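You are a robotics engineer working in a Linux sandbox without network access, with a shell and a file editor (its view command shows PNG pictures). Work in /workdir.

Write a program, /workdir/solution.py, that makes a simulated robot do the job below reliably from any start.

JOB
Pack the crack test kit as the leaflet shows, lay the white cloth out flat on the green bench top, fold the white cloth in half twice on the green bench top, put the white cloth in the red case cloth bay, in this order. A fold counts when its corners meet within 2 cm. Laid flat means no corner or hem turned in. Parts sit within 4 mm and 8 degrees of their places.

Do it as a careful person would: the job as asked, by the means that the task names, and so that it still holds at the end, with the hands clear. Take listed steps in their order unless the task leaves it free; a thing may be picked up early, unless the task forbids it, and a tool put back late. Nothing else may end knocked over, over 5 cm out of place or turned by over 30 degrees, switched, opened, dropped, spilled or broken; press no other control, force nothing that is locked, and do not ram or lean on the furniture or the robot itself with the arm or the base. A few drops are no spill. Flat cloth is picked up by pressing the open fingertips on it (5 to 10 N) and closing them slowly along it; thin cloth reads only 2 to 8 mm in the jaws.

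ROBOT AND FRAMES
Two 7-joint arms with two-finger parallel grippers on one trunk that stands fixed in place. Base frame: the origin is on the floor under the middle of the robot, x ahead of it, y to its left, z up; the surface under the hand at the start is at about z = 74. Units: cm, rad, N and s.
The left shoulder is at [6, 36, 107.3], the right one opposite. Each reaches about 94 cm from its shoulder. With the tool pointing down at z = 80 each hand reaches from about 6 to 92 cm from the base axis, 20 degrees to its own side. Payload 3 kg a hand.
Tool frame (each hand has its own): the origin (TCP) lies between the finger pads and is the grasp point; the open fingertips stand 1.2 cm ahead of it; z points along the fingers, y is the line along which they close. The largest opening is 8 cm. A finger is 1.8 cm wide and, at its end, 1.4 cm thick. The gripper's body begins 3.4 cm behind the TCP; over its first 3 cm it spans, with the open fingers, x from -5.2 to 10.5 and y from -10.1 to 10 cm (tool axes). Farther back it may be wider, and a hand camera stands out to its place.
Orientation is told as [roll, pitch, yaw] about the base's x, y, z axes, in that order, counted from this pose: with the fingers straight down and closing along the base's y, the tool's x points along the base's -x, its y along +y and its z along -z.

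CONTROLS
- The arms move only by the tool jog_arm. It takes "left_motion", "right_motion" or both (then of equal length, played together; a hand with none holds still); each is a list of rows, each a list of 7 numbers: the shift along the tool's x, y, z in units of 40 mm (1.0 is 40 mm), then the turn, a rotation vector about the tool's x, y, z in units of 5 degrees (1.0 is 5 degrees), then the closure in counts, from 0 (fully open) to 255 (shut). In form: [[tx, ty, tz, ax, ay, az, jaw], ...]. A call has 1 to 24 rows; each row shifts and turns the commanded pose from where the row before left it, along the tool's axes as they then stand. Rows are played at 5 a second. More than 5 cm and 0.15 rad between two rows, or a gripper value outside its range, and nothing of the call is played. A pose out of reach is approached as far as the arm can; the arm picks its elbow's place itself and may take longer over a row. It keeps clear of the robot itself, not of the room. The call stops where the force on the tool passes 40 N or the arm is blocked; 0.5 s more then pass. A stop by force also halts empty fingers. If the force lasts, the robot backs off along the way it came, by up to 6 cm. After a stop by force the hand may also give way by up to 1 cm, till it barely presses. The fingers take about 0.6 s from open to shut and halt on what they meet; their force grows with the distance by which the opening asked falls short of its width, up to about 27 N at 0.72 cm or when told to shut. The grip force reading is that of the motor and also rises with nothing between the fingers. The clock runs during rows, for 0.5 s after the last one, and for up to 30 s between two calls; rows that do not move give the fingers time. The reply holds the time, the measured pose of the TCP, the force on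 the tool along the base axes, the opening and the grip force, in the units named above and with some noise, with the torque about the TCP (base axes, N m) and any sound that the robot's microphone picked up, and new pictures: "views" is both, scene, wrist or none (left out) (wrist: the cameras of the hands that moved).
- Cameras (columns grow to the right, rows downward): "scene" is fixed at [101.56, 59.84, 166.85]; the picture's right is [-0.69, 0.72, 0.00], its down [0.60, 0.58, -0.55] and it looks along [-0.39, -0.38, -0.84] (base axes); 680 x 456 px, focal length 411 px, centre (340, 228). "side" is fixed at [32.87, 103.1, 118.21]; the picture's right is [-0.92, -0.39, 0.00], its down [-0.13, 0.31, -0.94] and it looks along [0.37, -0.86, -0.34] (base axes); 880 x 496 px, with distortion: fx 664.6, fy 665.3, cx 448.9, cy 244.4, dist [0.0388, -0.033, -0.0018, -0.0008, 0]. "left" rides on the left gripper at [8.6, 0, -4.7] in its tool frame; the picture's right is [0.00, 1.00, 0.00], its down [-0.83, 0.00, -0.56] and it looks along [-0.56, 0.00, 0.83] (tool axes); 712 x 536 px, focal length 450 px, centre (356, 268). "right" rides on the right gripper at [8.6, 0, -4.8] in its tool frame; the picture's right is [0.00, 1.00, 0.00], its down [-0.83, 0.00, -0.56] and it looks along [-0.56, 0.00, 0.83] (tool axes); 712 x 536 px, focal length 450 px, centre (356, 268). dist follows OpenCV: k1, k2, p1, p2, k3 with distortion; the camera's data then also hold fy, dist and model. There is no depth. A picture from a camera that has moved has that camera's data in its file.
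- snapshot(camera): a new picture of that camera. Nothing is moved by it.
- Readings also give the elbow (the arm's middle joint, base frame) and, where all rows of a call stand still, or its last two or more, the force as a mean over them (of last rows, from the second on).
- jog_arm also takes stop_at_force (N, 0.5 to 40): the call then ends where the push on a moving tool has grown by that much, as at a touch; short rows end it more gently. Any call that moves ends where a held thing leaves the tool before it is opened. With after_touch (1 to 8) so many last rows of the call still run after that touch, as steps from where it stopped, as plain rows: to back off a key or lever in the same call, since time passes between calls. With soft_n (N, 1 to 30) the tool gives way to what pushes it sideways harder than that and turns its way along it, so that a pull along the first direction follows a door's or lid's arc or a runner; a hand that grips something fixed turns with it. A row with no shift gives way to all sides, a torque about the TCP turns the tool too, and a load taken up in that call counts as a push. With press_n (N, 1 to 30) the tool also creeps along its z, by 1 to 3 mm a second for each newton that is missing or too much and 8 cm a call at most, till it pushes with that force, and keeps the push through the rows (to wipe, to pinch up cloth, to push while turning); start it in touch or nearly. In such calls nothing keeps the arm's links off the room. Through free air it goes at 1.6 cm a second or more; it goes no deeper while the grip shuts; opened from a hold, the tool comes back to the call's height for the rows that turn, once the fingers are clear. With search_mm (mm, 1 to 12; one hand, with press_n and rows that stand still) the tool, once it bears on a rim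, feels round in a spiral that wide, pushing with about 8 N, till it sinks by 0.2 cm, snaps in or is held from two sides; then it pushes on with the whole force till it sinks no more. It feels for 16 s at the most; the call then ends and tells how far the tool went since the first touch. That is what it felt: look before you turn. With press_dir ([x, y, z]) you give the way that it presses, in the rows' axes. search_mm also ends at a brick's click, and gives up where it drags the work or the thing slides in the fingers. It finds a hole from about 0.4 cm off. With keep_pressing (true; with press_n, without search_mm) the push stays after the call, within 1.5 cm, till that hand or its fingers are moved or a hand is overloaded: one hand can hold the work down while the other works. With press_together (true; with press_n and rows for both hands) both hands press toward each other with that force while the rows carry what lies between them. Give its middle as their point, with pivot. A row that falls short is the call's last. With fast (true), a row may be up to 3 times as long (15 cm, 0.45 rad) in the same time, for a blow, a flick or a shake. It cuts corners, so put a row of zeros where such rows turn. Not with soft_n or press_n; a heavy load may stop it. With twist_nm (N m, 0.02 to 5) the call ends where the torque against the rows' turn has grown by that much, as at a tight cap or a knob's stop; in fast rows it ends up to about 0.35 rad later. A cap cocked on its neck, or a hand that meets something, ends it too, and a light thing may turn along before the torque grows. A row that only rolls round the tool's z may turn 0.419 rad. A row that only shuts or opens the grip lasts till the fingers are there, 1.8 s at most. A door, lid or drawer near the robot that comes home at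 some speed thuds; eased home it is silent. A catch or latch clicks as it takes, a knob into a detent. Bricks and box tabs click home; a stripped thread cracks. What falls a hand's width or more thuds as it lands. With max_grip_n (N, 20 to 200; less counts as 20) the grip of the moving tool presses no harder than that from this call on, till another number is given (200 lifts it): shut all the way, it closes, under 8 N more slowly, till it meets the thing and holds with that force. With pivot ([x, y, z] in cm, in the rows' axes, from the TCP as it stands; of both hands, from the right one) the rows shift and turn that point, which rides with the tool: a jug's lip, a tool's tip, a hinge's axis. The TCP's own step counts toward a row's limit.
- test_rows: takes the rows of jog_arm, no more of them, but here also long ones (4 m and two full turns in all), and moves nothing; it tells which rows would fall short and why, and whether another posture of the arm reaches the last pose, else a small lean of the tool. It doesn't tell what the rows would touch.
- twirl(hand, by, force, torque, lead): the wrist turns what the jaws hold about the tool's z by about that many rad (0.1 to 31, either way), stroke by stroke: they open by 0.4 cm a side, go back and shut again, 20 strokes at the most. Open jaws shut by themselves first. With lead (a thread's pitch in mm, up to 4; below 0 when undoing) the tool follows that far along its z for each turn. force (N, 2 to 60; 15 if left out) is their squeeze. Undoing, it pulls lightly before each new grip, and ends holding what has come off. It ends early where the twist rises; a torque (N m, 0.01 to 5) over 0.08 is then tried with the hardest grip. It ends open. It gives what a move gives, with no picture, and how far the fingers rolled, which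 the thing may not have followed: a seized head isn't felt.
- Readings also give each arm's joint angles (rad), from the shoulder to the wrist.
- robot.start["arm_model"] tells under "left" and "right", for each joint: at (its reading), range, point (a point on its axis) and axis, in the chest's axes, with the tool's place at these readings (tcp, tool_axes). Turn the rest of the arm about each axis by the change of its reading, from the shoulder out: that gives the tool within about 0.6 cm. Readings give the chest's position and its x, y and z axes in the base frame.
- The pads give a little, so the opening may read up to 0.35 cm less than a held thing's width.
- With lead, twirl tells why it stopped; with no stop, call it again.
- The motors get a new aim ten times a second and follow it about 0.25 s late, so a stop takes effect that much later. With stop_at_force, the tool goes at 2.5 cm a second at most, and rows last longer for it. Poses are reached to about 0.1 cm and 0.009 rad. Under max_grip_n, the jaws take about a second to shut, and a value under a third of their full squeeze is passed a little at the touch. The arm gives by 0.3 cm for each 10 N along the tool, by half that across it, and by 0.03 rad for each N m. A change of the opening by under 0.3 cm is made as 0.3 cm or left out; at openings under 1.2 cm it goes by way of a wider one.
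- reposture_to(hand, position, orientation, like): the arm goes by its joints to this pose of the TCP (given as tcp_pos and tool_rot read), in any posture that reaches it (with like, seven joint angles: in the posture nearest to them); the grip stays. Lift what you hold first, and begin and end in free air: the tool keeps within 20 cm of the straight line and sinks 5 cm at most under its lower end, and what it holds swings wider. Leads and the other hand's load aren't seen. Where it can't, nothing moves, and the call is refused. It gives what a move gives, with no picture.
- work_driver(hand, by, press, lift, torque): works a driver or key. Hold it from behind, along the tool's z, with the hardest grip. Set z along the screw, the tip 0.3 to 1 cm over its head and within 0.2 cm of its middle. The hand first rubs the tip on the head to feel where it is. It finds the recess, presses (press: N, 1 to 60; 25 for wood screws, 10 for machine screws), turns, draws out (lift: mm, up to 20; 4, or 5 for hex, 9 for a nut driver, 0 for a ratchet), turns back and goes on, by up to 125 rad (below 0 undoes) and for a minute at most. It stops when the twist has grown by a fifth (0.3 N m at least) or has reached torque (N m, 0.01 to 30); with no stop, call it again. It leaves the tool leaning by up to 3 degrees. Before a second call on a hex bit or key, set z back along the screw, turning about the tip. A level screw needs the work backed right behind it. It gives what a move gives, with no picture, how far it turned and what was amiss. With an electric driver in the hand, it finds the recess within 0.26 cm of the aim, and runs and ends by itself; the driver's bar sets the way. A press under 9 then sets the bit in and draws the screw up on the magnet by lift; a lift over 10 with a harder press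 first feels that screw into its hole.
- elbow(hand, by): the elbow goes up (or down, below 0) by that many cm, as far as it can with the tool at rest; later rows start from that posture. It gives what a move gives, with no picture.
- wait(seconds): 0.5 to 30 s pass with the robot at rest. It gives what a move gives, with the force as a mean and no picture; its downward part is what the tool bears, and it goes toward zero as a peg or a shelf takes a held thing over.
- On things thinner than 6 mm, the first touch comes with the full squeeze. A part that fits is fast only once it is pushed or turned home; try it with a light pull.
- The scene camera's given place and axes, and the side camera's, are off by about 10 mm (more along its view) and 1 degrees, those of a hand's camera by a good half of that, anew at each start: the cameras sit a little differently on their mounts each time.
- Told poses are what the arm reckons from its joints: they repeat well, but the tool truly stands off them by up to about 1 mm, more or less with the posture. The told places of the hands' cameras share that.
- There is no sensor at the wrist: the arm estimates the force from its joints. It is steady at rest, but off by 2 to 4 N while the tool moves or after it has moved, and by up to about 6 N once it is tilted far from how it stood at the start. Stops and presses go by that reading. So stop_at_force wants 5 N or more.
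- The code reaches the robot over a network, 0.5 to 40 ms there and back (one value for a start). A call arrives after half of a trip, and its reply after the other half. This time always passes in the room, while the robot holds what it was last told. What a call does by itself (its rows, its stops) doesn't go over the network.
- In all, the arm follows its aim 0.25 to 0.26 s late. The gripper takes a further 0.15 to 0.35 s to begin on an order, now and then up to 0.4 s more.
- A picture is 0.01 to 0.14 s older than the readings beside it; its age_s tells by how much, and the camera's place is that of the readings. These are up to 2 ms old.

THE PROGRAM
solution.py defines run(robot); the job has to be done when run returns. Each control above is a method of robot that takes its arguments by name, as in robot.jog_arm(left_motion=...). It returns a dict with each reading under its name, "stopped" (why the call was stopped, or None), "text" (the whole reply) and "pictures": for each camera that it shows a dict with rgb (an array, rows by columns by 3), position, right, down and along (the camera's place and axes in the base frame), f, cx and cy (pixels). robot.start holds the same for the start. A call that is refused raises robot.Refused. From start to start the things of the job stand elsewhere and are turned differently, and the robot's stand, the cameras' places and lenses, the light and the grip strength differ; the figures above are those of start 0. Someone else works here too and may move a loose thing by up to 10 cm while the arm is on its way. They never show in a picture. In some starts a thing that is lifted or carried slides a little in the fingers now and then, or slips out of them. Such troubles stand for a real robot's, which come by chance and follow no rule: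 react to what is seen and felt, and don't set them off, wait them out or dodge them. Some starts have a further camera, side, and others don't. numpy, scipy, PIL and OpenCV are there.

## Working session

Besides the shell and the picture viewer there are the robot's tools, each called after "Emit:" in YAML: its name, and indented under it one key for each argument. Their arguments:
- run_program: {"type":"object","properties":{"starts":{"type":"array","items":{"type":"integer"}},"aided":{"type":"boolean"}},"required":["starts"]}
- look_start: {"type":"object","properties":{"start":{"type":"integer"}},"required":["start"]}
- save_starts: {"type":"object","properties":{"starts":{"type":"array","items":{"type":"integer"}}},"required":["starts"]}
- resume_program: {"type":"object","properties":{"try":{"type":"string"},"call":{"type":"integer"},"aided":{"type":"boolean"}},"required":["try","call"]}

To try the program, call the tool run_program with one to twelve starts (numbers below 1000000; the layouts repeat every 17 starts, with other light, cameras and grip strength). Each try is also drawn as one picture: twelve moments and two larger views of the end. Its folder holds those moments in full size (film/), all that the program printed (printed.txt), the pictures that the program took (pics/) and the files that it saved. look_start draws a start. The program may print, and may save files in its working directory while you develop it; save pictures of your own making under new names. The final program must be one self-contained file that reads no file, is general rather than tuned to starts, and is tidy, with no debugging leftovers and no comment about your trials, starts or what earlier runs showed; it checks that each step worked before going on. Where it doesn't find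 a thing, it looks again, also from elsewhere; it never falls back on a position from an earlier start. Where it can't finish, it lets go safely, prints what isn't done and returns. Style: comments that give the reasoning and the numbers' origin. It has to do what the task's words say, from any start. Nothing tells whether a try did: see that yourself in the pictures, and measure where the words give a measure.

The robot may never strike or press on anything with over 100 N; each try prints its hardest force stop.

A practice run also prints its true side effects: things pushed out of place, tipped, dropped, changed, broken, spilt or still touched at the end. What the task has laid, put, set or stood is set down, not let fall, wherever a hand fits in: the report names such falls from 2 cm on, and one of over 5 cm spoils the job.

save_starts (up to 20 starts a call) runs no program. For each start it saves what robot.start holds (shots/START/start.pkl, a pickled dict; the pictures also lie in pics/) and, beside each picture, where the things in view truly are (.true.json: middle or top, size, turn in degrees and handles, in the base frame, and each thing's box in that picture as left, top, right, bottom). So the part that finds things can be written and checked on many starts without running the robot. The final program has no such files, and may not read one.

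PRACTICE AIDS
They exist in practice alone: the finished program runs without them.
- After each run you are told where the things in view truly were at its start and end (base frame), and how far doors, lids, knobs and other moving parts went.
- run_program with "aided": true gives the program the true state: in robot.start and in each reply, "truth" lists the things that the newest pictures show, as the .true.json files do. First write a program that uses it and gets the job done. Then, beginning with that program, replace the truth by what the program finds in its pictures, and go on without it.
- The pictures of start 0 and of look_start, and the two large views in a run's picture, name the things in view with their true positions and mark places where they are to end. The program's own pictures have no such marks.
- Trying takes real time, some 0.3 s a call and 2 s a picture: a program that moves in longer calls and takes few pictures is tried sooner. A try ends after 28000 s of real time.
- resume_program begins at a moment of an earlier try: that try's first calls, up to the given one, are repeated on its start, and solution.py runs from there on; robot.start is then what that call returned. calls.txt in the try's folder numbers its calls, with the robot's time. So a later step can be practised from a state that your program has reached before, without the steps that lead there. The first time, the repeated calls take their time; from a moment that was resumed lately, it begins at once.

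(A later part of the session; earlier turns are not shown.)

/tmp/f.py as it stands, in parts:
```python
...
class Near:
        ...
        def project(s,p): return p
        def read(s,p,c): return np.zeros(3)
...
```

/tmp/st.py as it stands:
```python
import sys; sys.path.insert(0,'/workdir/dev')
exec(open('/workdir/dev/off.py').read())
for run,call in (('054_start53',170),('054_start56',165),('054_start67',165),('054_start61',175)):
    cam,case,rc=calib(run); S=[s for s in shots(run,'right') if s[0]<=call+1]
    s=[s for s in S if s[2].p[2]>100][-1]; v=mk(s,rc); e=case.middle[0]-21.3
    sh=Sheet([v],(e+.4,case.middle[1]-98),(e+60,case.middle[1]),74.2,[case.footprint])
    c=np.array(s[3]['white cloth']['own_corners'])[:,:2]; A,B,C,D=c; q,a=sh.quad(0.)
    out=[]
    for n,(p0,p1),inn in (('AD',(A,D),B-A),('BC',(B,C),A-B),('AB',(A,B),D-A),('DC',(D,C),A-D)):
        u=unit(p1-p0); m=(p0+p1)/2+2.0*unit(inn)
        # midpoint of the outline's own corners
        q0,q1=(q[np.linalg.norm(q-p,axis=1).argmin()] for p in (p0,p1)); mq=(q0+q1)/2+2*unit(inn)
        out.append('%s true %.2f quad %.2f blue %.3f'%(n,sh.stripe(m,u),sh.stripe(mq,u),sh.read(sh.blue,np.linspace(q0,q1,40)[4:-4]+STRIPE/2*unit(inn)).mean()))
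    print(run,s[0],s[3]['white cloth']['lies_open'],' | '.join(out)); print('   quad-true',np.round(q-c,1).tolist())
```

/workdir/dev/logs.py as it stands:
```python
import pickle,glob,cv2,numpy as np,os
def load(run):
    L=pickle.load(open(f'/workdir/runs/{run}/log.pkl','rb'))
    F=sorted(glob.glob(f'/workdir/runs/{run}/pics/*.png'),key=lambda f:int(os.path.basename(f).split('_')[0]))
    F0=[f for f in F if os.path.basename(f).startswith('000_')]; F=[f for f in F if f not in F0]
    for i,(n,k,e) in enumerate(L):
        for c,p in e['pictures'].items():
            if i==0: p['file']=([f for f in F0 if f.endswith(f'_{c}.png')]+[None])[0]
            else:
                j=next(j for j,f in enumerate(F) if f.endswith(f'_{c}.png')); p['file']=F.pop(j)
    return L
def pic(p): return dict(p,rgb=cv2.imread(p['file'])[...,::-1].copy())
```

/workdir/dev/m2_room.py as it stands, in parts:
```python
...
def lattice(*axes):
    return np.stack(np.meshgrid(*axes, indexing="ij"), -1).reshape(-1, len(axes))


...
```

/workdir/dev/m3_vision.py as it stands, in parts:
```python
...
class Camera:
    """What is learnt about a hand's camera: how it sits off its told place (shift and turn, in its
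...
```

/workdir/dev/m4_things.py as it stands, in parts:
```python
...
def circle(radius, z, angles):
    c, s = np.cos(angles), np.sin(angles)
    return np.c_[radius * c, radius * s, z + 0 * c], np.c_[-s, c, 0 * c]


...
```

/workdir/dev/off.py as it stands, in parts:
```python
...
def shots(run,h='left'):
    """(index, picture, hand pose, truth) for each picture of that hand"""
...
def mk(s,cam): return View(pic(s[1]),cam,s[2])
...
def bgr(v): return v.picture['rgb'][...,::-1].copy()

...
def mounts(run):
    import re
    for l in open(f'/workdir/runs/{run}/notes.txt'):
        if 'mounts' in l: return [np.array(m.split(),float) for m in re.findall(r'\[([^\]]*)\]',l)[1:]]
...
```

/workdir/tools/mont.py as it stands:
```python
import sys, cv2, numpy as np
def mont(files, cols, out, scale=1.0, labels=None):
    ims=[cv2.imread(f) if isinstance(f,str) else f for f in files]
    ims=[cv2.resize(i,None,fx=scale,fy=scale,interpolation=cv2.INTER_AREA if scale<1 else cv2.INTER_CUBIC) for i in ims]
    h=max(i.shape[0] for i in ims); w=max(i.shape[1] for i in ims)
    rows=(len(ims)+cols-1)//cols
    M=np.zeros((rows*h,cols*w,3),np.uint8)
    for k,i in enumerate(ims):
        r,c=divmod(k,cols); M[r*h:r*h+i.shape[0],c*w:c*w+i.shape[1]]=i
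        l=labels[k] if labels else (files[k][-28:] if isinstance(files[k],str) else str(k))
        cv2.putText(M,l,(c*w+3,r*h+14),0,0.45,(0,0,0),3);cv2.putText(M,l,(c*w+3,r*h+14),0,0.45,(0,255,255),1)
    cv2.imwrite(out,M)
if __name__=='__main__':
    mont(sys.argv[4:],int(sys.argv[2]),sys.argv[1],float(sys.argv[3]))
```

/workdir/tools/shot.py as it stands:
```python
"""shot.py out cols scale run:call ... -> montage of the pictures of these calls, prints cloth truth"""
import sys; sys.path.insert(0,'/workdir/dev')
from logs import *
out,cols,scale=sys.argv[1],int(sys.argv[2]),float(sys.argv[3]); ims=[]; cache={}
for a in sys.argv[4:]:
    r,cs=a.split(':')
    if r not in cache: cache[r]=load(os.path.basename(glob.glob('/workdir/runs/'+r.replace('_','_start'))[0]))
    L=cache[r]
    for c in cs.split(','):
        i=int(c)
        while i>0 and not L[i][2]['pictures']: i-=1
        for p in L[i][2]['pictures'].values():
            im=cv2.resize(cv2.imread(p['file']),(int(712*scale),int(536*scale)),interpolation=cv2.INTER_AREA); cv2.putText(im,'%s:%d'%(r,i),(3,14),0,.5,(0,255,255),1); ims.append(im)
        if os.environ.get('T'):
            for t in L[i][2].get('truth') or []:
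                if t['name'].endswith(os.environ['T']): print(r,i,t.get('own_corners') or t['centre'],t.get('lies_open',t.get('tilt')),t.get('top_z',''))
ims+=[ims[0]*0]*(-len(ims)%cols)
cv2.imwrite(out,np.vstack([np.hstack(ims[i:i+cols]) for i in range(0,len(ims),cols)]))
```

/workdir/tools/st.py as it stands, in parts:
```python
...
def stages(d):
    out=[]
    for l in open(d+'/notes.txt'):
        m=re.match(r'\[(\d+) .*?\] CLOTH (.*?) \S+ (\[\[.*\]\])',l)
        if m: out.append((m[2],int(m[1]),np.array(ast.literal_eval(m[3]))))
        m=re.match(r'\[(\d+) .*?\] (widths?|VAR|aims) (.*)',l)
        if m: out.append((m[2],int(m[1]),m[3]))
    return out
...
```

```bash
cd /workdir && T=brush python tools/shot.py view/a.png 3 0.7 063_131:141,143,145,157,159,161,174,176,178 ; python - <<'EOF'
import sys; sys.path.insert(0,'/workdir/dev')
from logs import *
L=load('063_start131')
for i in (133,141,157,174):
    for t in L[i][2].get('truth') or []:
        if 'brush' in t['name']: print(i,{k:v for k,v in t.items() if k not in('box',)})
EOF
grep -v is_there runs/063_start135/notes.txt | sed -n '28,110p' | cut -c1-200
```

```text
063_131 141 [52.1, 16.2, 76.0] 180 
063_131 143 [52.1, 16.2, 76.0] 180 
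063_131 145 [52.1, 16.2, 76.0] 180 
063_131 157 [55.5, 10.3, 76.0] 180 
063_131 159 [55.5, 10.3, 76.0] 180 
063_131 161 [55.5, 10.3, 76.0] 180 
063_131 174 [59.0, 4.3, 76.0] 180 
063_131 176 [59.0, 4.3, 76.0] 180 
063_131 178 [59.0, 4.3, 76.0] 180 
133 {'name': 'brass block brush', 'centre': [52.1, 16.2, 76.0], 'size': [2.6, 8.0, 4.0], 'yaw': -59.0, 'tilt': 180, 'foot_top_z': [74.0, 78.0]}
141 {'name': 'brass block brush', 'centre': [52.1, 16.2, 76.0], 'size': [2.6, 8.0, 4.0], 'yaw': -59.0, 'tilt': 180, 'foot_top_z': [74.0, 78.0]}
157 {'name': 'brass block brush', 'centre': [55.5, 10.3, 76.0], 'size': [2.6, 8.0, 4.0], 'yaw': -58.0, 'tilt': 180, 'foot_top_z': [74.0, 78.0]}
174 {'name': 'brass block brush', 'centre': [59.0, 4.3, 76.0], 'size': [2.6, 8.0, 4.0], 'yaw': -57.0, 'tilt': 180, 'foot_top_z': [74.0, 78.0]}
[49 96s] take  -> (red can[62.06, 6.66, 76.87] -)
[51 99s] find_in_fingers (red can[72.34, 31.22, 80.95] 0.15 False) -> (red can[72.38, 31.21, 80.92] 0.92)
[51 99s] Case.fitted  -> (case[60.35, 30.12] 0.001 1.00)
[55 106s] lower_into  -> True
[58 109s] transfer  -> True
[60 112s] plan_transfer  -> (0.86 P[79.0, -1.0, 86.6] y-0.90 t0.15 r0.00 g6.4 P[72.4, 21.6, 87.0] y-0.90 t0.15 r0.00 g5.6)
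[67 121s] find_in_fingers (white can[79.09, -0.99, 76.89] 0.10 False) -> (white can[79.12, -0.72, 74.23] 0.90)
[68 123s] STOP stopped in row 4 (left hand): the force on the tool changed by as much as was asked; the commanded pose now lies on the row's line, as far along as the tool got
[70 126s] take  -> None
[70 126s] transfer  -> False
[74 130s] find_again  -> None
[74 130s] plan_transfer  -> (0.86 P[79.1, -0.7, 86.6] y-0.90 t0.15 r0.00 g6.4 P[72.4, 21.6, 87.0] y-0.90 t0.15 r0.00 g5.6)
[81 139s] find_in_fingers (white can[79.16, -0.69, 77.02] 0.10 False) -> (white can[79.15, -0.63, 76.95] 0.86)
[81 139s] take  -> (white can[79.15, -0.63, 76.95] -)
[83 142s] find_in_fingers (white can[72.36, 21.63, 81.06] 0.15 False) -> (white can[72.16, 21.92, 81.25] 0.54)
[83 142s] Case.fitted  -> (case[60.34, 30.13] 0.002 1.00)
[85 146s] STOP stopped in row 6 (left hand): the force on the tool changed by as much as was asked; the commanded pose now lies on the row's line, as far along as the tool got
[90 150s] STOP stopped in row 5 (left hand): the force on the tool changed by as much as was asked; the commanded pose now lies on the row's line, as far along as the tool got
[94 154s] STOP stopped in row 5 (left hand): the force on the tool changed by as much as was asked; the commanded pose now lies on the row's line, as far along as the tool got
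[98 158s] STOP stopped in row 5 (left hand): the force on the tool changed by as much as was asked; the commanded pose now lies on the row's line, as far along as the tool got
[102 162s] STOP stopped in row 6 (left hand): the force on the tool changed by as much as was asked; the commanded pose now lies on the row's line, as far along as the tool got
[107 166s] STOP stopped in row 5 (left hand): the force on the tool changed by as much as was asked; the commanded pose now lies on the row's line, as far along as the tool got
[112 171s] STOP stopped in row 5 (left hand): the force on the tool changed by as much as was asked; the commanded pose now lies on the row's line, as far along as the tool got
[118 176s] STOP stopped in row 5 (left hand): the force on the tool changed by as much as was asked; the commanded pose now lies on the row's line, as far along as the tool got
[122 180s] STOP stopped in row 5 (left hand): the force on the tool changed by as much as was asked; the commanded pose now lies on the row's line, as far along as the tool got
[126 183s] STOP stopped in row 5 (left hand): the force on the tool changed by as much as was asked; the commanded pose now lies on the row's line, as far along as the tool got
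[131 188s] STOP stopped in row 5 (left hand): the force on the tool changed by as much as was asked; the commanded pose now lies on the row's line, as far along as the tool got
[136 192s] STOP stopped in row 4 (left hand): the force on the tool changed by as much as was asked; the commanded pose now lies on the row's line, as far along as the tool got
[140 196s] STOP stopped in row 5 (left hand): the force on the tool changed by as much as was asked; the commanded pose now lies on the row's line, as far along as the tool got
[144 200s] STOP stopped in row 3 (left hand): the force on the tool changed by as much as was asked; the commanded pose now lies on the row's line, as far along as the tool got
[147 203s] STOP stopped in row 6 (left hand): the force on the tool changed by as much as was asked; the commanded pose now lies on the row's line, as far along as the tool got
[153 208s] STOP stopped in row 4 (left hand): the force on the tool changed by as much as was asked; the commanded pose now lies on the row's line, as far along as the tool got
[154 209s] lower_into  -> False
[156 210s] find_in_fingers (white can[72.3, 21.52, 81.02] 0.15 False) -> (white can[72.21, 21.61, 81.28] 0.45)
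[156 210s] Case.fitted  -> (case[60.34, 30.1] 0.003 1.00)
[159 214s] STOP stopped in row 5 (left hand): the force on the tool changed by as much as was asked; the commanded pose now lies on the row's line, as far along as the tool got
[162 217s] STOP stopped in row 4 (left hand): the force on the tool changed by as much as was asked; the commanded pose now lies on the row's line, as far along as the tool got
[165 220s] STOP stopped in row 5 (left hand): the force on the tool changed by as much as was asked; the commanded pose now lies on the row's line, as far along as the tool got
[171 225s] STOP stopped in row 5 (left hand): the force on the tool changed by as much as was asked; the commanded pose now lies on the row's line, as far along as the tool got
[175 229s] STOP stopped in row 6 (left hand): the force on the tool changed by as much as was asked; the commanded pose now lies on the row's line, as far along as the tool got
[178 232s] STOP stopped in row 5 (left hand): the force on the tool changed by as much as was asked; the commanded pose now lies on the row's line, as far along as the tool got
[183 236s] STOP stopped in row 5 (left hand): the force on the tool changed by as much as was asked; the commanded pose now lies on the row's line, as far along as the tool got
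[186 239s] STOP stopped in row 4 (left hand): the force on the tool changed by as much as was asked; the commanded pose now lies on the row's line, as far along as the tool got
[190 243s] STOP stopped in row 5 (left hand): the force on the tool changed by as much as was asked; the commanded pose now lies on the row's line, as far along as the tool got
[195 248s] STOP stopped in row 5 (left hand): the force on the tool changed by as much as was asked; the commanded pose now lies on the row's line, as far along as the tool got
[201 253s] STOP stopped in row 5 (left hand): the force on the tool changed by as much as was asked; the commanded pose now lies on the row's line, as far along as the tool got
[204 256s] STOP stopped in row 5 (left hand): the force on the tool changed by as much as was asked; the commanded pose now lies on the row's line, as far along as the tool got
[208 260s] STOP stopped in row 5 (left hand): the force on the tool changed by as much as was asked; the commanded pose now lies on the row's line, as far along as the tool got
[212 264s] STOP stopped in row 4 (left hand): the force on the tool changed by as much as was asked; the commanded pose now lies on the row's line, as far along as the tool got
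[216 267s] STOP stopped in row 6 (left hand): the force on the tool changed by as much as was asked; the commanded pose now lies on the row's line, as far along as the tool got
[220 271s] STOP stopped in row 4 (left hand): the force on the tool changed by as much as was asked; the commanded pose now lies on the row's line, as far along as the tool got
[221 272s] lower_into  -> False
[223 273s] find_in_fingers (white can[72.2, 21.68, 81.0] 0.15 False) -> (white can[72.03, 21.83, 81.23] 0.43)
[223 273s] Case.fitted  -> (case[60.32, 30.11] 0.002 0.99)
[227 278s] STOP stopped in row 5 (left hand): the force on the tool changed by as much as was asked; the commanded pose now lies on the row's line, as far along as the tool got
[232 282s] STOP stopped in row 4 (left hand): the force on the tool changed by as much as was asked; the commanded pose now lies on the row's line, as far along as the tool got
[236 286s] STOP stopped in row 4 (left hand): the force on the tool changed by as much as was asked; the commanded pose now lies on the row's line, as far along as the tool got
[241 290s] STOP stopped in row 5 (left hand): the force on the tool changed by as much as was asked; the commanded pose now lies on the row's line, as far along as the tool got
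[245 294s] STOP stopped in row 4 (left hand): the force on the tool changed by as much as was asked; the commanded pose now lies on the row's line, as far along as the tool got
[251 299s] STOP stopped in row 4 (left hand): the force on the tool changed by as much as was asked; the commanded pose now lies on the row's line, as far along as the tool got
[257 304s] STOP stopped in row 5 (left hand): the force on the tool changed by as much as was asked; the commanded pose now lies on the row's line, as far along as the tool got
[263 309s] STOP stopped in row 5 (left hand): the force on the tool changed by as much as was asked; the commanded pose now lies on the row's line, as far along as the tool got
[267 313s] STOP stopped in row 5 (left hand): the force on the tool changed by as much as was asked; the commanded pose now lies on the row's line, as far along as the tool got
[272 318s] STOP stopped in row 5 (left hand): the force on the tool changed by as much as was asked; the commanded pose now lies on the row's line, as far along as the tool got
[277 322s] STOP stopped in row 5 (left hand): the force on the tool changed by as much as was asked; the commanded pose now lies on the row's line, as far along as the tool got
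[283 327s] STOP stopped in row 5 (left hand): the force on the tool changed by as much as was asked; the commanded pose now lies on the row's line, as far along as the tool got
[289 333s] STOP stopped in row 6 (left hand): the force on the tool changed by as much as was asked; the commanded pose now lies on the row's line, as far along as the tool got
[292 336s] STOP stopped in row 5 (left hand): the force on the tool changed by as much as was asked; the commanded pose now lies on the row's line, as far along as the tool got
[297 340s] STOP stopped in row 5 (left hand): the force on the tool changed by as much as was asked; the commanded pose now lies on the row's line, as far along as the tool got
[302 345s] STOP stopped in row 4 (left hand): the force on the tool changed by as much as was asked; the commanded pose now lies on the row's line, as far along as the tool got
[303 346s] lower_into  -> False
[305 347s] find_in_fingers (white can[72.39, 21.79, 81.01] 0.15 False) -> (white can[72.27, 21.94, 81.34] 0.41)
[305 347s] Case.fitted  -> (case[60.32, 30.15] 0.002 0.97)
[309 352s] STOP stopped in row 5 (left hand): the force on the tool changed by as much as was asked; the commanded pose now lies on the row's line, as far along as the tool got
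[313 355s] STOP stopped in row 4 (left hand): the force on the tool changed by as much as was asked; the commanded pose now lies on the row's line, as far along as the tool got
[317 359s] STOP stopped in row 5 (left hand): the force on the tool changed by as much as was asked; the commanded pose now lies on the row's line, as far along as the tool got
[323 364s] STOP stopped in row 5 (left hand): the force on the tool changed by as much as was asked; the commanded pose now lies on the row's line, as far along as the tool got
[328 369s] STOP stopped in row 5 (left hand): the force on the tool changed by as much as was asked; the commanded pose now lies on the row's line, as far along as the tool got
[334 374s] STOP stopped in row 5 (left hand): the force on the tool changed by as much as was asked; the commanded pose now lies on the row's line, as far along as the tool got
[338 378s] STOP stopped in row 5 (left hand): the force on the tool changed by as much as was asked; the commanded pose now lies on the row's line, as far along as the tool got
[342 382s] STOP stopped in row 4 (left hand): the force on the tool changed by as much as was asked; the commanded pose now lies on the row's line, as far along as the tool got
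[346 385s] STOP stopped in row 5 (left hand): the force on the tool changed by as much as was asked; the commanded pose now lies on the row's line, as far along as the tool got
[351 390s] STOP stopped in row 5 (left hand): the force on the tool changed by as much as was asked; the commanded pose now lies on the row's line, as far along as the tool got
```

View /workdir/view/a.png

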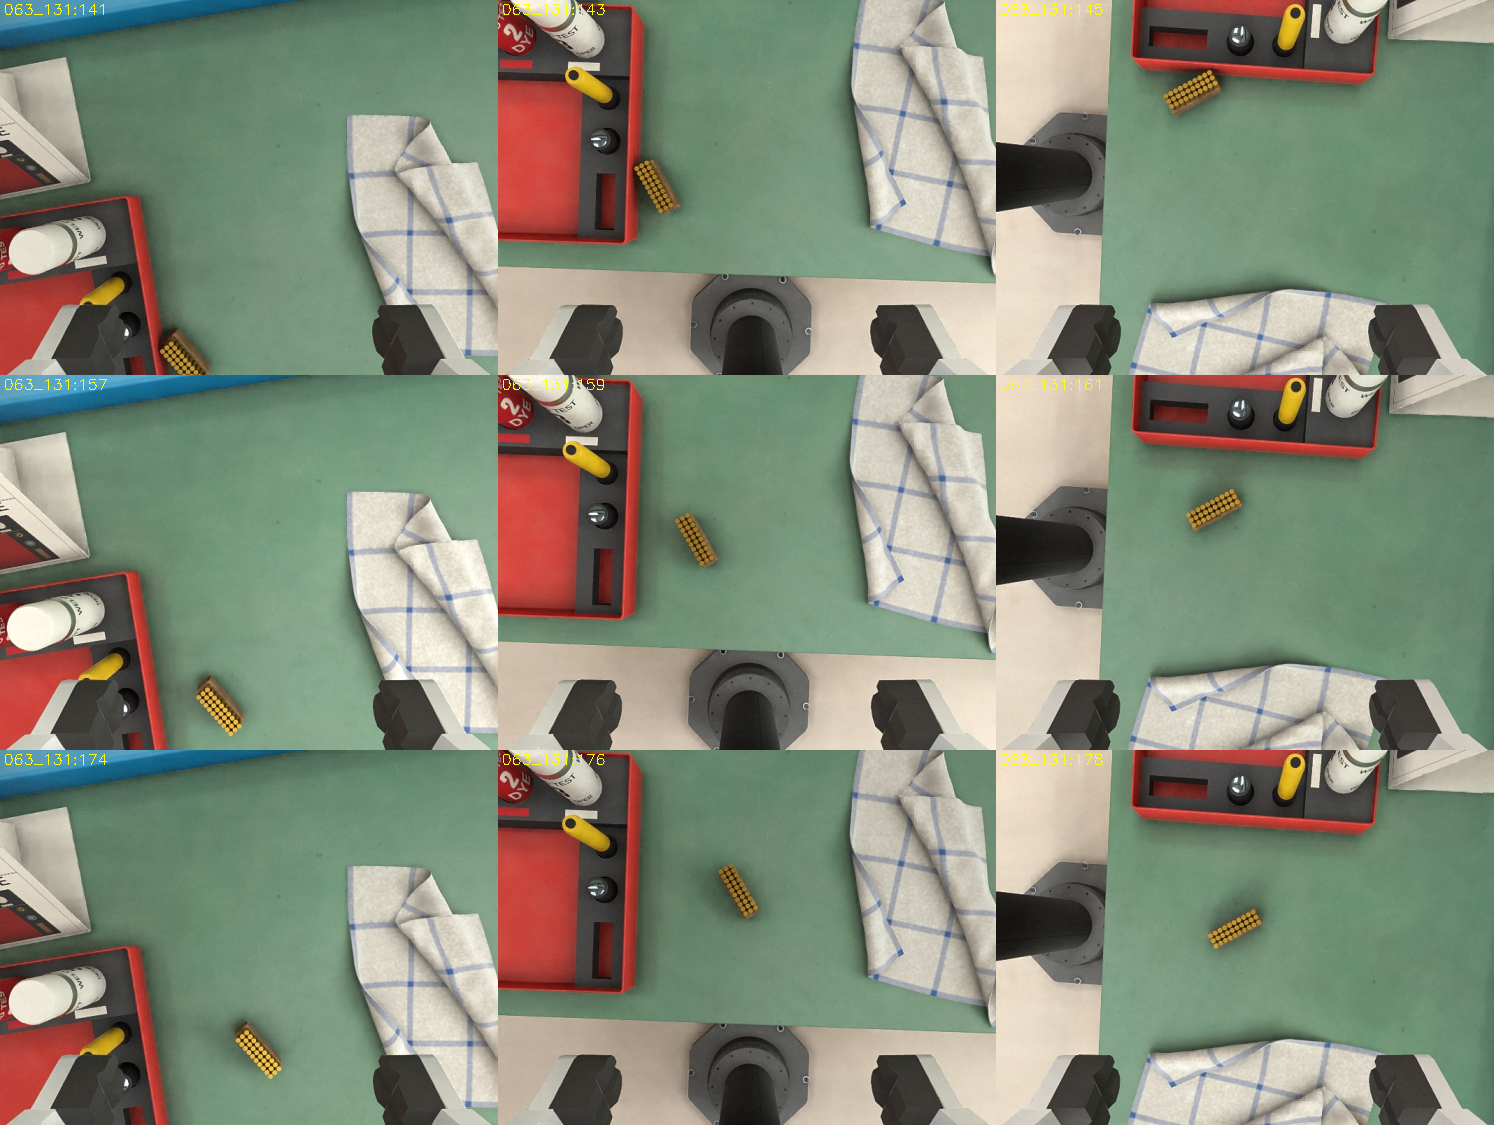

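```bash
cd /workdir && cat dev/m7_sheet.py; cat dev/o5.py | head -40; cat > /tmp/g3.py <<'EOF'
import sys,glob,numpy as np; sys.path.insert(0,'/workdir/tools')
from st import stages
np.set_printoptions(precision=2,suppress=True,linewidth=170)
out=[]
for d in sorted(glob.glob('/workdir/runs/06[123]_start*')):
    for tag,n,c in stages(d):
        if tag=='flat':
            A,B,C,D=c[:,:2]; x=(D-C)/np.linalg.norm(D-C); R=np.array([[x[1],-x[0]],x]); out.append(((c[:,:2]-C)@R.T).ravel())
out=np.array(out); print(np.median(out,0).reshape(4,2)); print(out.std(0).reshape(4,2)); print(np.percentile(out,[10,90],axis=0))
EOF
python /tmp/g3.py
```

```text
# ---------------------------------------------------------------- seeing the cloth

CLOTH_SIDE = 37.0
STRIPE = 0.85
CELL = 0.1


def left_of(v):
    return np.array([-v[1], v[0]])


def bearing_of(v):
    return math.atan2(v[1], v[0])


def line_through(points):
    line = cv2.fitLine(points.astype(np.float32), cv2.DIST_HUBER, 0.1, 0.01, 0.01).ravel().astype(float)
    return line[2:], line[:2]


def crossing(first, second):
    (p, u), (q, v) = first, second
    return p + u * ((q - p) @ left_of(v)) / (u @ left_of(v))


@dataclass(frozen=True)
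class Corner:
    """A corner of the cloth's outline, the ways its two legs run, and how unlike a true corner it is."""
    xy: np.ndarray
    legs: tuple
    doubt: float


class Sheet:
    """The cloth from above. The pictures are projected on the level z between the places low and high,
    each spot from the one that sees it most steeply; the cloth is the largest pale patch off the columns."""

    def __init__(self, views, low, high, z, columns=()):
        self.low = np.array(low)
        xs, ys = (np.arange(a, b, CELL) for a, b in zip(low, high))
        spots = lattice(xs, ys, [z]).reshape(len(xs), len(ys), 3)
        steepest, cover, self.light, self.blue = np.zeros((4, len(xs), len(ys)), np.float32)
        for view in views:
            pixels = np.clip(view.project(spots), -9, 9999).astype(np.float32)
            pale = (1 - view.map("bench")) * (1 - view.map("red")) * (1 - view.map("dark"))
            free, pale, tones = (cv2.remap(layer, pixels, None, cv2.INTER_LINEAR) for layer in (view.map("free"), pale, view.tones))
            steep = (free > 0.99) * unit(view.eye - spots)[..., 2]
            better = steep > steepest
            steepest[better], cover[better] = steep[better], pale[better]
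            self.light[better], self.blue[better] = tones[better, 2], tones[better, 1] - tones[better, 0]
        coarse = spots[::5, ::5]
        taken = np.min([np.ones(coarse.shape[:2])] + [column.distance(coarse) for column in columns], axis=0) < 0.4
        cover[np.kron(taken, np.ones((5, 5), bool))[:len(xs), :len(ys)]] = 0
        patches, _ = ndimage.label(ndimage.binary_opening(cv2.GaussianBlur(cover, (0, 0), 1) > 0.5, iterations=2))
        self.mask = ndimage.binary_fill_holes(patches == 1 + np.bincount(patches.ravel(), minlength=2)[1:].argmax())
        self.area = self.mask.sum() * CELL ** 2
        # Less than half the twice folded cloth is no cloth.
        self.found = self.area > CLOTH_SIDE ** 2 / 8
        self.whole = self.found and not (ndimage.binary_dilation(self.mask, iterations=4) & (steepest == 0)).any()
        if self.found:
            contour = max(cv2.findContours(self.mask.astype(np.uint8), cv2.RETR_EXTERNAL, cv2.CHAIN_APPROX_NONE)[0], key=len)
            ring = ndimage.gaussian_filter1d(self.low + CELL * contour[:, 0, ::-1], 1.5, axis=0, mode="wrap")
            run = np.r_[0, np.cumsum(np.linalg.norm(np.diff(ring, axis=0), axis=1))]
            self.outline = np.transpose([np.interp(np.arange(0, run[-1], CELL), run, ring[:, i]) for i in (0, 1)])
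            self.middle = self.low + CELL * np.argwhere(self.mask).mean(0)
            self.depth = CELL * ndimage.distance_transform_edt(self.mask)

    def read(self, layer, xy):
        return ndimage.map_coordinates(layer, np.moveaxis((xy - self.low) / CELL, -1, 0), order=1)

    def profile(self, layer, xy, along, steps):
        """The layer along a line through xy, as a mean over 1.2 cm across it."""
        return self.read(layer, xy + steps[:, None, None] * along + np.linspace(-0.6, 0.6, 7)[:, None] * left_of(along)).mean(1)

    def edge(self, xy, outward):
        """How far outward from xy the cloth ends; 0 where no edge is seen within 4 cm."""
        steps = np.arange(-4, 4.01, CELL / 2)
        covered = self.profile(self.mask.astype(float), xy, outward, steps) > 0.5
        return steps[covered].max() if covered.any() and not covered[-1] else 0.0

    def stripe(self, xy, along):
        """How far along from xy the middle of the nearest blue stripe lies."""
        steps = np.arange(-4, 4.01, CELL / 2)
        blue = ndimage.gaussian_filter1d(self.profile(self.blue, xy, along, steps), STRIPE / CELL)
        return steps[np.argmax(np.where(np.abs(steps) < 2.5, blue, -9))]

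    def inner_spots(self, depth):
        """Spots 1 cm apart that lie at least this far inside the outline."""
        return self.low + np.argwhere(self.depth[::10, ::10] > depth) * 10 * CELL

    def corners(self):
        """The outline's corners, the likeliest first. A true corner is square, its hems are straight and
        the pattern runs along them; where a crease meets a hem, that hem runs slantwise into the corner."""
        ring, reach, corners = self.outline, round(3.5 / CELL), []
        ahead, back = (unit(np.roll(ring, shift, 0) - ring) for shift in (-reach, reach))
        sharpness = np.where(self.read(self.depth, ring + ahead + back) > 0, dot(ahead, back), -1)
        for index in np.flatnonzero((sharpness > -0.6) & (sharpness == ndimage.maximum_filter1d(sharpness, reach, mode="wrap"))):
            sides = [ring[(index + way * np.arange(6, reach)) % len(ring)] for way in (1, -1)]
            lines = [line_through(side) for side in sides]
            legs = tuple(u * np.sign(u @ (p - ring[index])) for p, u in lines)
            if abs(legs[0] @ legs[1]) < 0.7:
                xy, steps = crossing(*lines), np.arange(0.5, 3.7, 0.2)
                light = self.read(self.light, xy + steps[:, None, None] * legs[0] + steps[:, None] * legs[1])
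                slantwise = (light - light.mean(0) - light.mean(1)[:, None] + light.mean()).std()
                crooked = max(np.std((side - p) @ left_of(u)) for side, (p, u) in zip(sides, lines))
                corners.append(Corner(xy, legs, abs(legs[0] @ legs[1]) / 0.3 + slantwise / 0.03 + crooked / 0.1))
        return sorted(corners, key=lambda corner: corner.doubt)

    def quad(self, angle):
        """The four sides' crossings, near left, near right, far right and far left for one who faces about
        the heading angle, and the heading that is truly square to the cloth."""
        middle, _, degrees = cv2.minAreaRect(self.outline.astype(np.float32))
        angle += wrap(math.radians(degrees) - angle, math.pi / 2)
        local = (self.outline - middle) @ turn_z(angle)[:2, :2]
        local /= np.abs(local).max(0)
        lines = [line_through(self.outline[(local[:, axis] * sign > 0) & (np.abs(local[:, 1 - axis]) < np.minimum(0.8, np.abs(local[:, axis])))])
                 for axis, sign in ((1, 1), (0, -1), (1, -1), (0, 1))]
        corners = np.array([crossing(lines[i], lines[(i + 1) % 4]) for i in range(4)])
        return corners, bearing_of(corners[2] + corners[3] - corners[0] - corners[1])

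    def misfit(self, angle, depth, width):
        """By how much its sides are shorter and longer than those of a rectangle, and its corners blunt."""
        corners = self.quad(angle)[0]
        excess = np.linalg.norm(corners - np.roll(corners, -1, 0), axis=1) - [width, depth, width, depth]
        return -excess.min(), excess.max(), np.linalg.norm(self.outline - corners[:, None], axis=2).min(1).max()
exec(open('/workdir/dev/off.py').read())
import json
def fake(s):
    T={}
    for c in ('scene','left','right'):
        j=json.load(open(f'/workdir/shots/{s}/pics/000_{c}.true.json'))
        for t in (j if isinstance(j,list) else j.get('things',j)): T[t['name']]=t
    w=Workplace.__new__(Workplace); c=np.array(T['red case']['centre'][:2]); w.case=Case(c,0.); w.unknown=[]; w.near_edge=c[0]-21.3
    w.pockets=dict(zip(('white can','red can','blue can'),Case.CAN_POCKETS),**Case.SMALL_POCKETS)
    m=np.array(T['test kit leaflet']['centre'][:2]) if 'test kit leaflet' in T else c+[30,-3]
    w.leaflet=[Column(m+[k*1.35,0],74+(k+1)*5.3,(9.65-k*1.35,21)) for k in range(5)]
    w.parts={k.name:Part(k,at(T[NAMES[k.name]]['centre'],74),turn_z(wrap(math.radians(T[NAMES[k.name]]['yaw']+90),math.pi))) for k in KINDS}
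    return w,T
if __name__=='__main__':
  for s in range(17):
    w,T=fake(s); txt=''
    for k in KINDS:
        p=plan_transfer(w,'left',w.parts[k.name],w.home(k)); txt+=' | %.1f t%.2f d%.1f'%(p[0],p[1].tilt,74+k.height-p[1].p[2]) if p else ' | NONE'
        if not p or p[0]>5:
            spot=Part(k,at(w.case.xy((-2,-30)),74),np.eye(3)); txt+=str([(lambda q:q and round(q[0],1))(plan_transfer(w,h,w.parts[k.name],spot)) for h in HANDS])
        w.parts[k.name]=w.home(k)
    print(s,txt)
  w,T=fake(2)
  for k in KINDS:
    w.parts[k.name]=w.home(k)
  for k in KINDS[2:5]:
    txt=''
    for ax,h in lying(k)[::6]:
        p=Part(k,at(w.case.xy((0,-30)),74+h)-ax[:,2]*sum(k.sections[0][:2])/2,ax); spot=Part(k,at(w.case.xy((-2,-32)),74),np.eye(3))
        txt+=' '+'/'.join((lambda q:'%.1f'%q[0] if q else '-')(plan_transfer(w,h,p,spot)) for h in HANDS)
    print(k.name,txt)Traceback (most recent call last):
  File "/tmp/g3.py", line 2, in <module>
    from st import stages
  File "/workdir/tools/st.py", line 3, in <module>
    run=sys.argv[1]; only=sys.argv[2].split(',') if len(sys.argv)>2 else None
        ~~~~~~~~^^^
IndexError: list index out of range
```

```bash
cd /workdir && cat > /tmp/g3.py <<'EOF'
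__name__='x'
exec(open('/workdir/dev/off.py').read())
sys.argv=['x','0']
from st import stages
import os
out=[]; ims=[]; grids=[]
for d in sorted(glob.glob('/workdir/runs/06[123]_start*')):
    for tag,n,c in stages(d):
        if tag=='flat':
            A,B,C,D=c[:,:2]; x=(D-C)/np.linalg.norm(D-C); R=np.array([[x[1],-x[0]],x]); out.append(((c[:,:2]-C)@R.T).ravel())
            if len(ims)<4 and '063' in d:
                run=os.path.basename(d); cam=Camera(); cam.mount=mounts(run)[1]
                s=[s for s in shots(run,'right') if s[0]<=n][-1]; v=mk(s,cam)
                g=lattice(np.arange(2,-40,-.05),np.arange(40,-2,-.05)).reshape(840,840,2)
                px=v.project(np.concatenate([C+g@R,np.full((840,840,1),74.2)],-1)).astype(np.float32)
                im=cv2.remap(bgr(v),px,None,cv2.INTER_CUBIC)
                for q in (c[:,:2]-C)@R.T: cv2.circle(im,(int((40-q[1])*20),int((2-q[0])*20)),3,(0,0,255),-1)
                ims.append(im)
out=np.array(out); print(np.median(out,0).reshape(4,2)); print(np.percentile(out,[10,90],axis=0))
cv2.imwrite('view/a.png',np.hstack(ims[:2]))
EOF
python /tmp/g3.py
```

```text
[[-36.85  37.24]
 [-37.01   0.27]
 [  0.     0.  ]
 [ -0.    37.79]]
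[[-36.97  36.8  -37.22  -0.16   0.     0.    -0.    37.24]
 [-36.48  37.48 -36.63   0.53   0.     0.     0.    37.93]]
```

View /workdir/view/a.png

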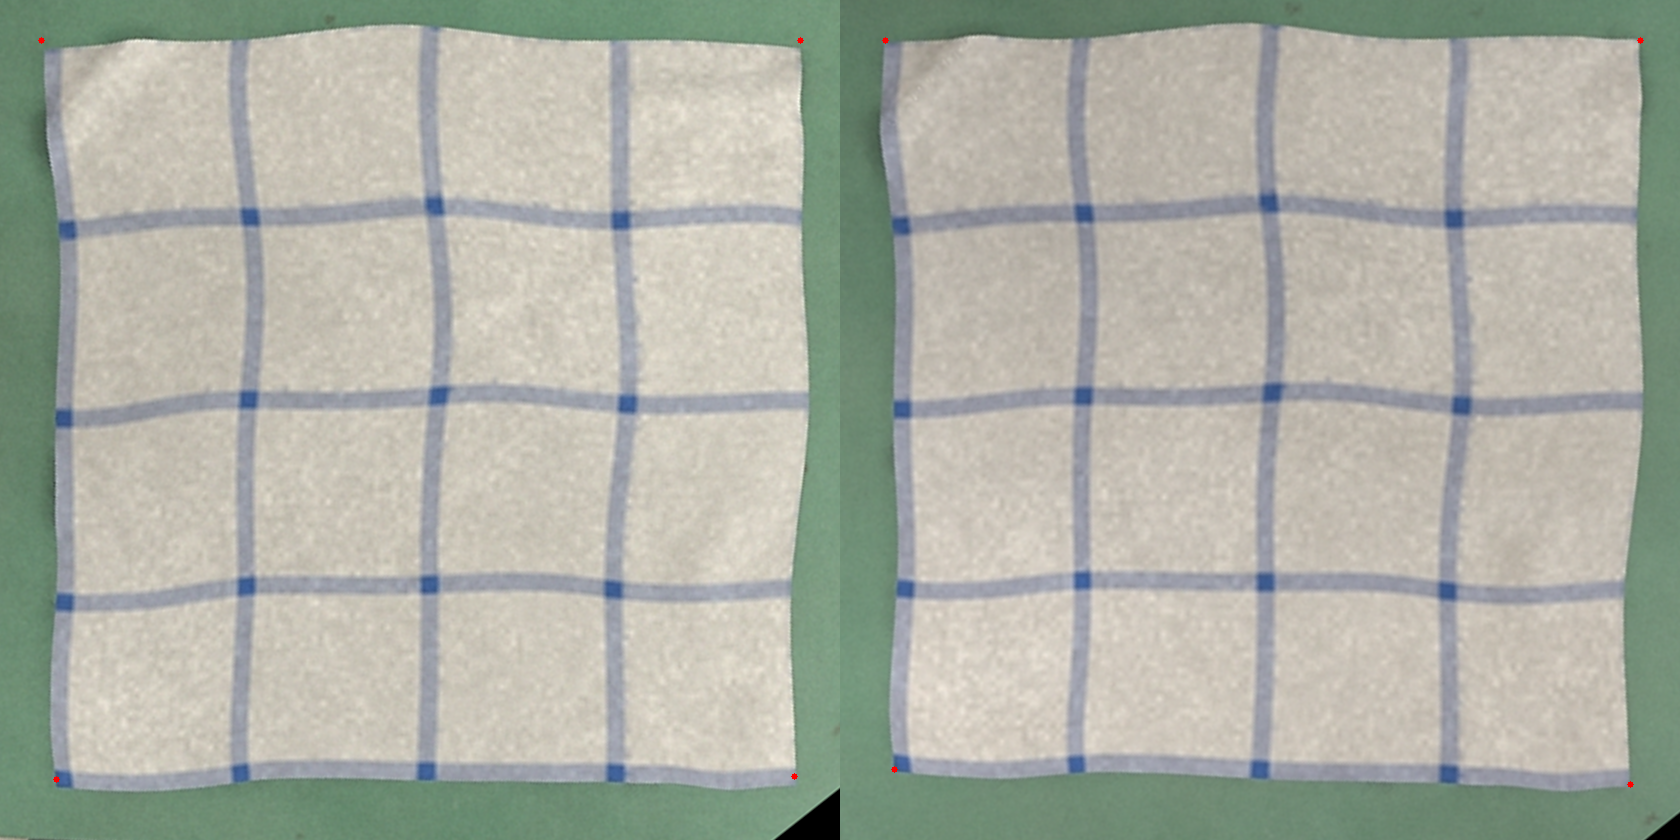

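```bash
cd /workdir
for s in 132 133 134 137 138 139 140 141; do echo -n "$s "; grep "CLOTH pinched" runs/063_start$s/notes.txt | cut -c1-12 | tr '\n' ' '; done; python tools/shot.py view/a.png 4 0.55 063_132:259,258 063_133:201,200 063_134:210,209 063_137:205,204 063_138:205,204 063_139:230,229 063_140:227,226 063_141:247,246
```

```text
132 [230 375s] C [259 438s] C 133 [171 305s] C [201 375s] C 134 [182 330s] C [211 399s] C 137 [176 325s] C [206 392s] C 138 [177 322s] C [206 386s] C 139 [198 350s] C [230 429s] C 140 [199 337s] C [228 400s] C 141 [218 390s] C [248 463s] C 
```

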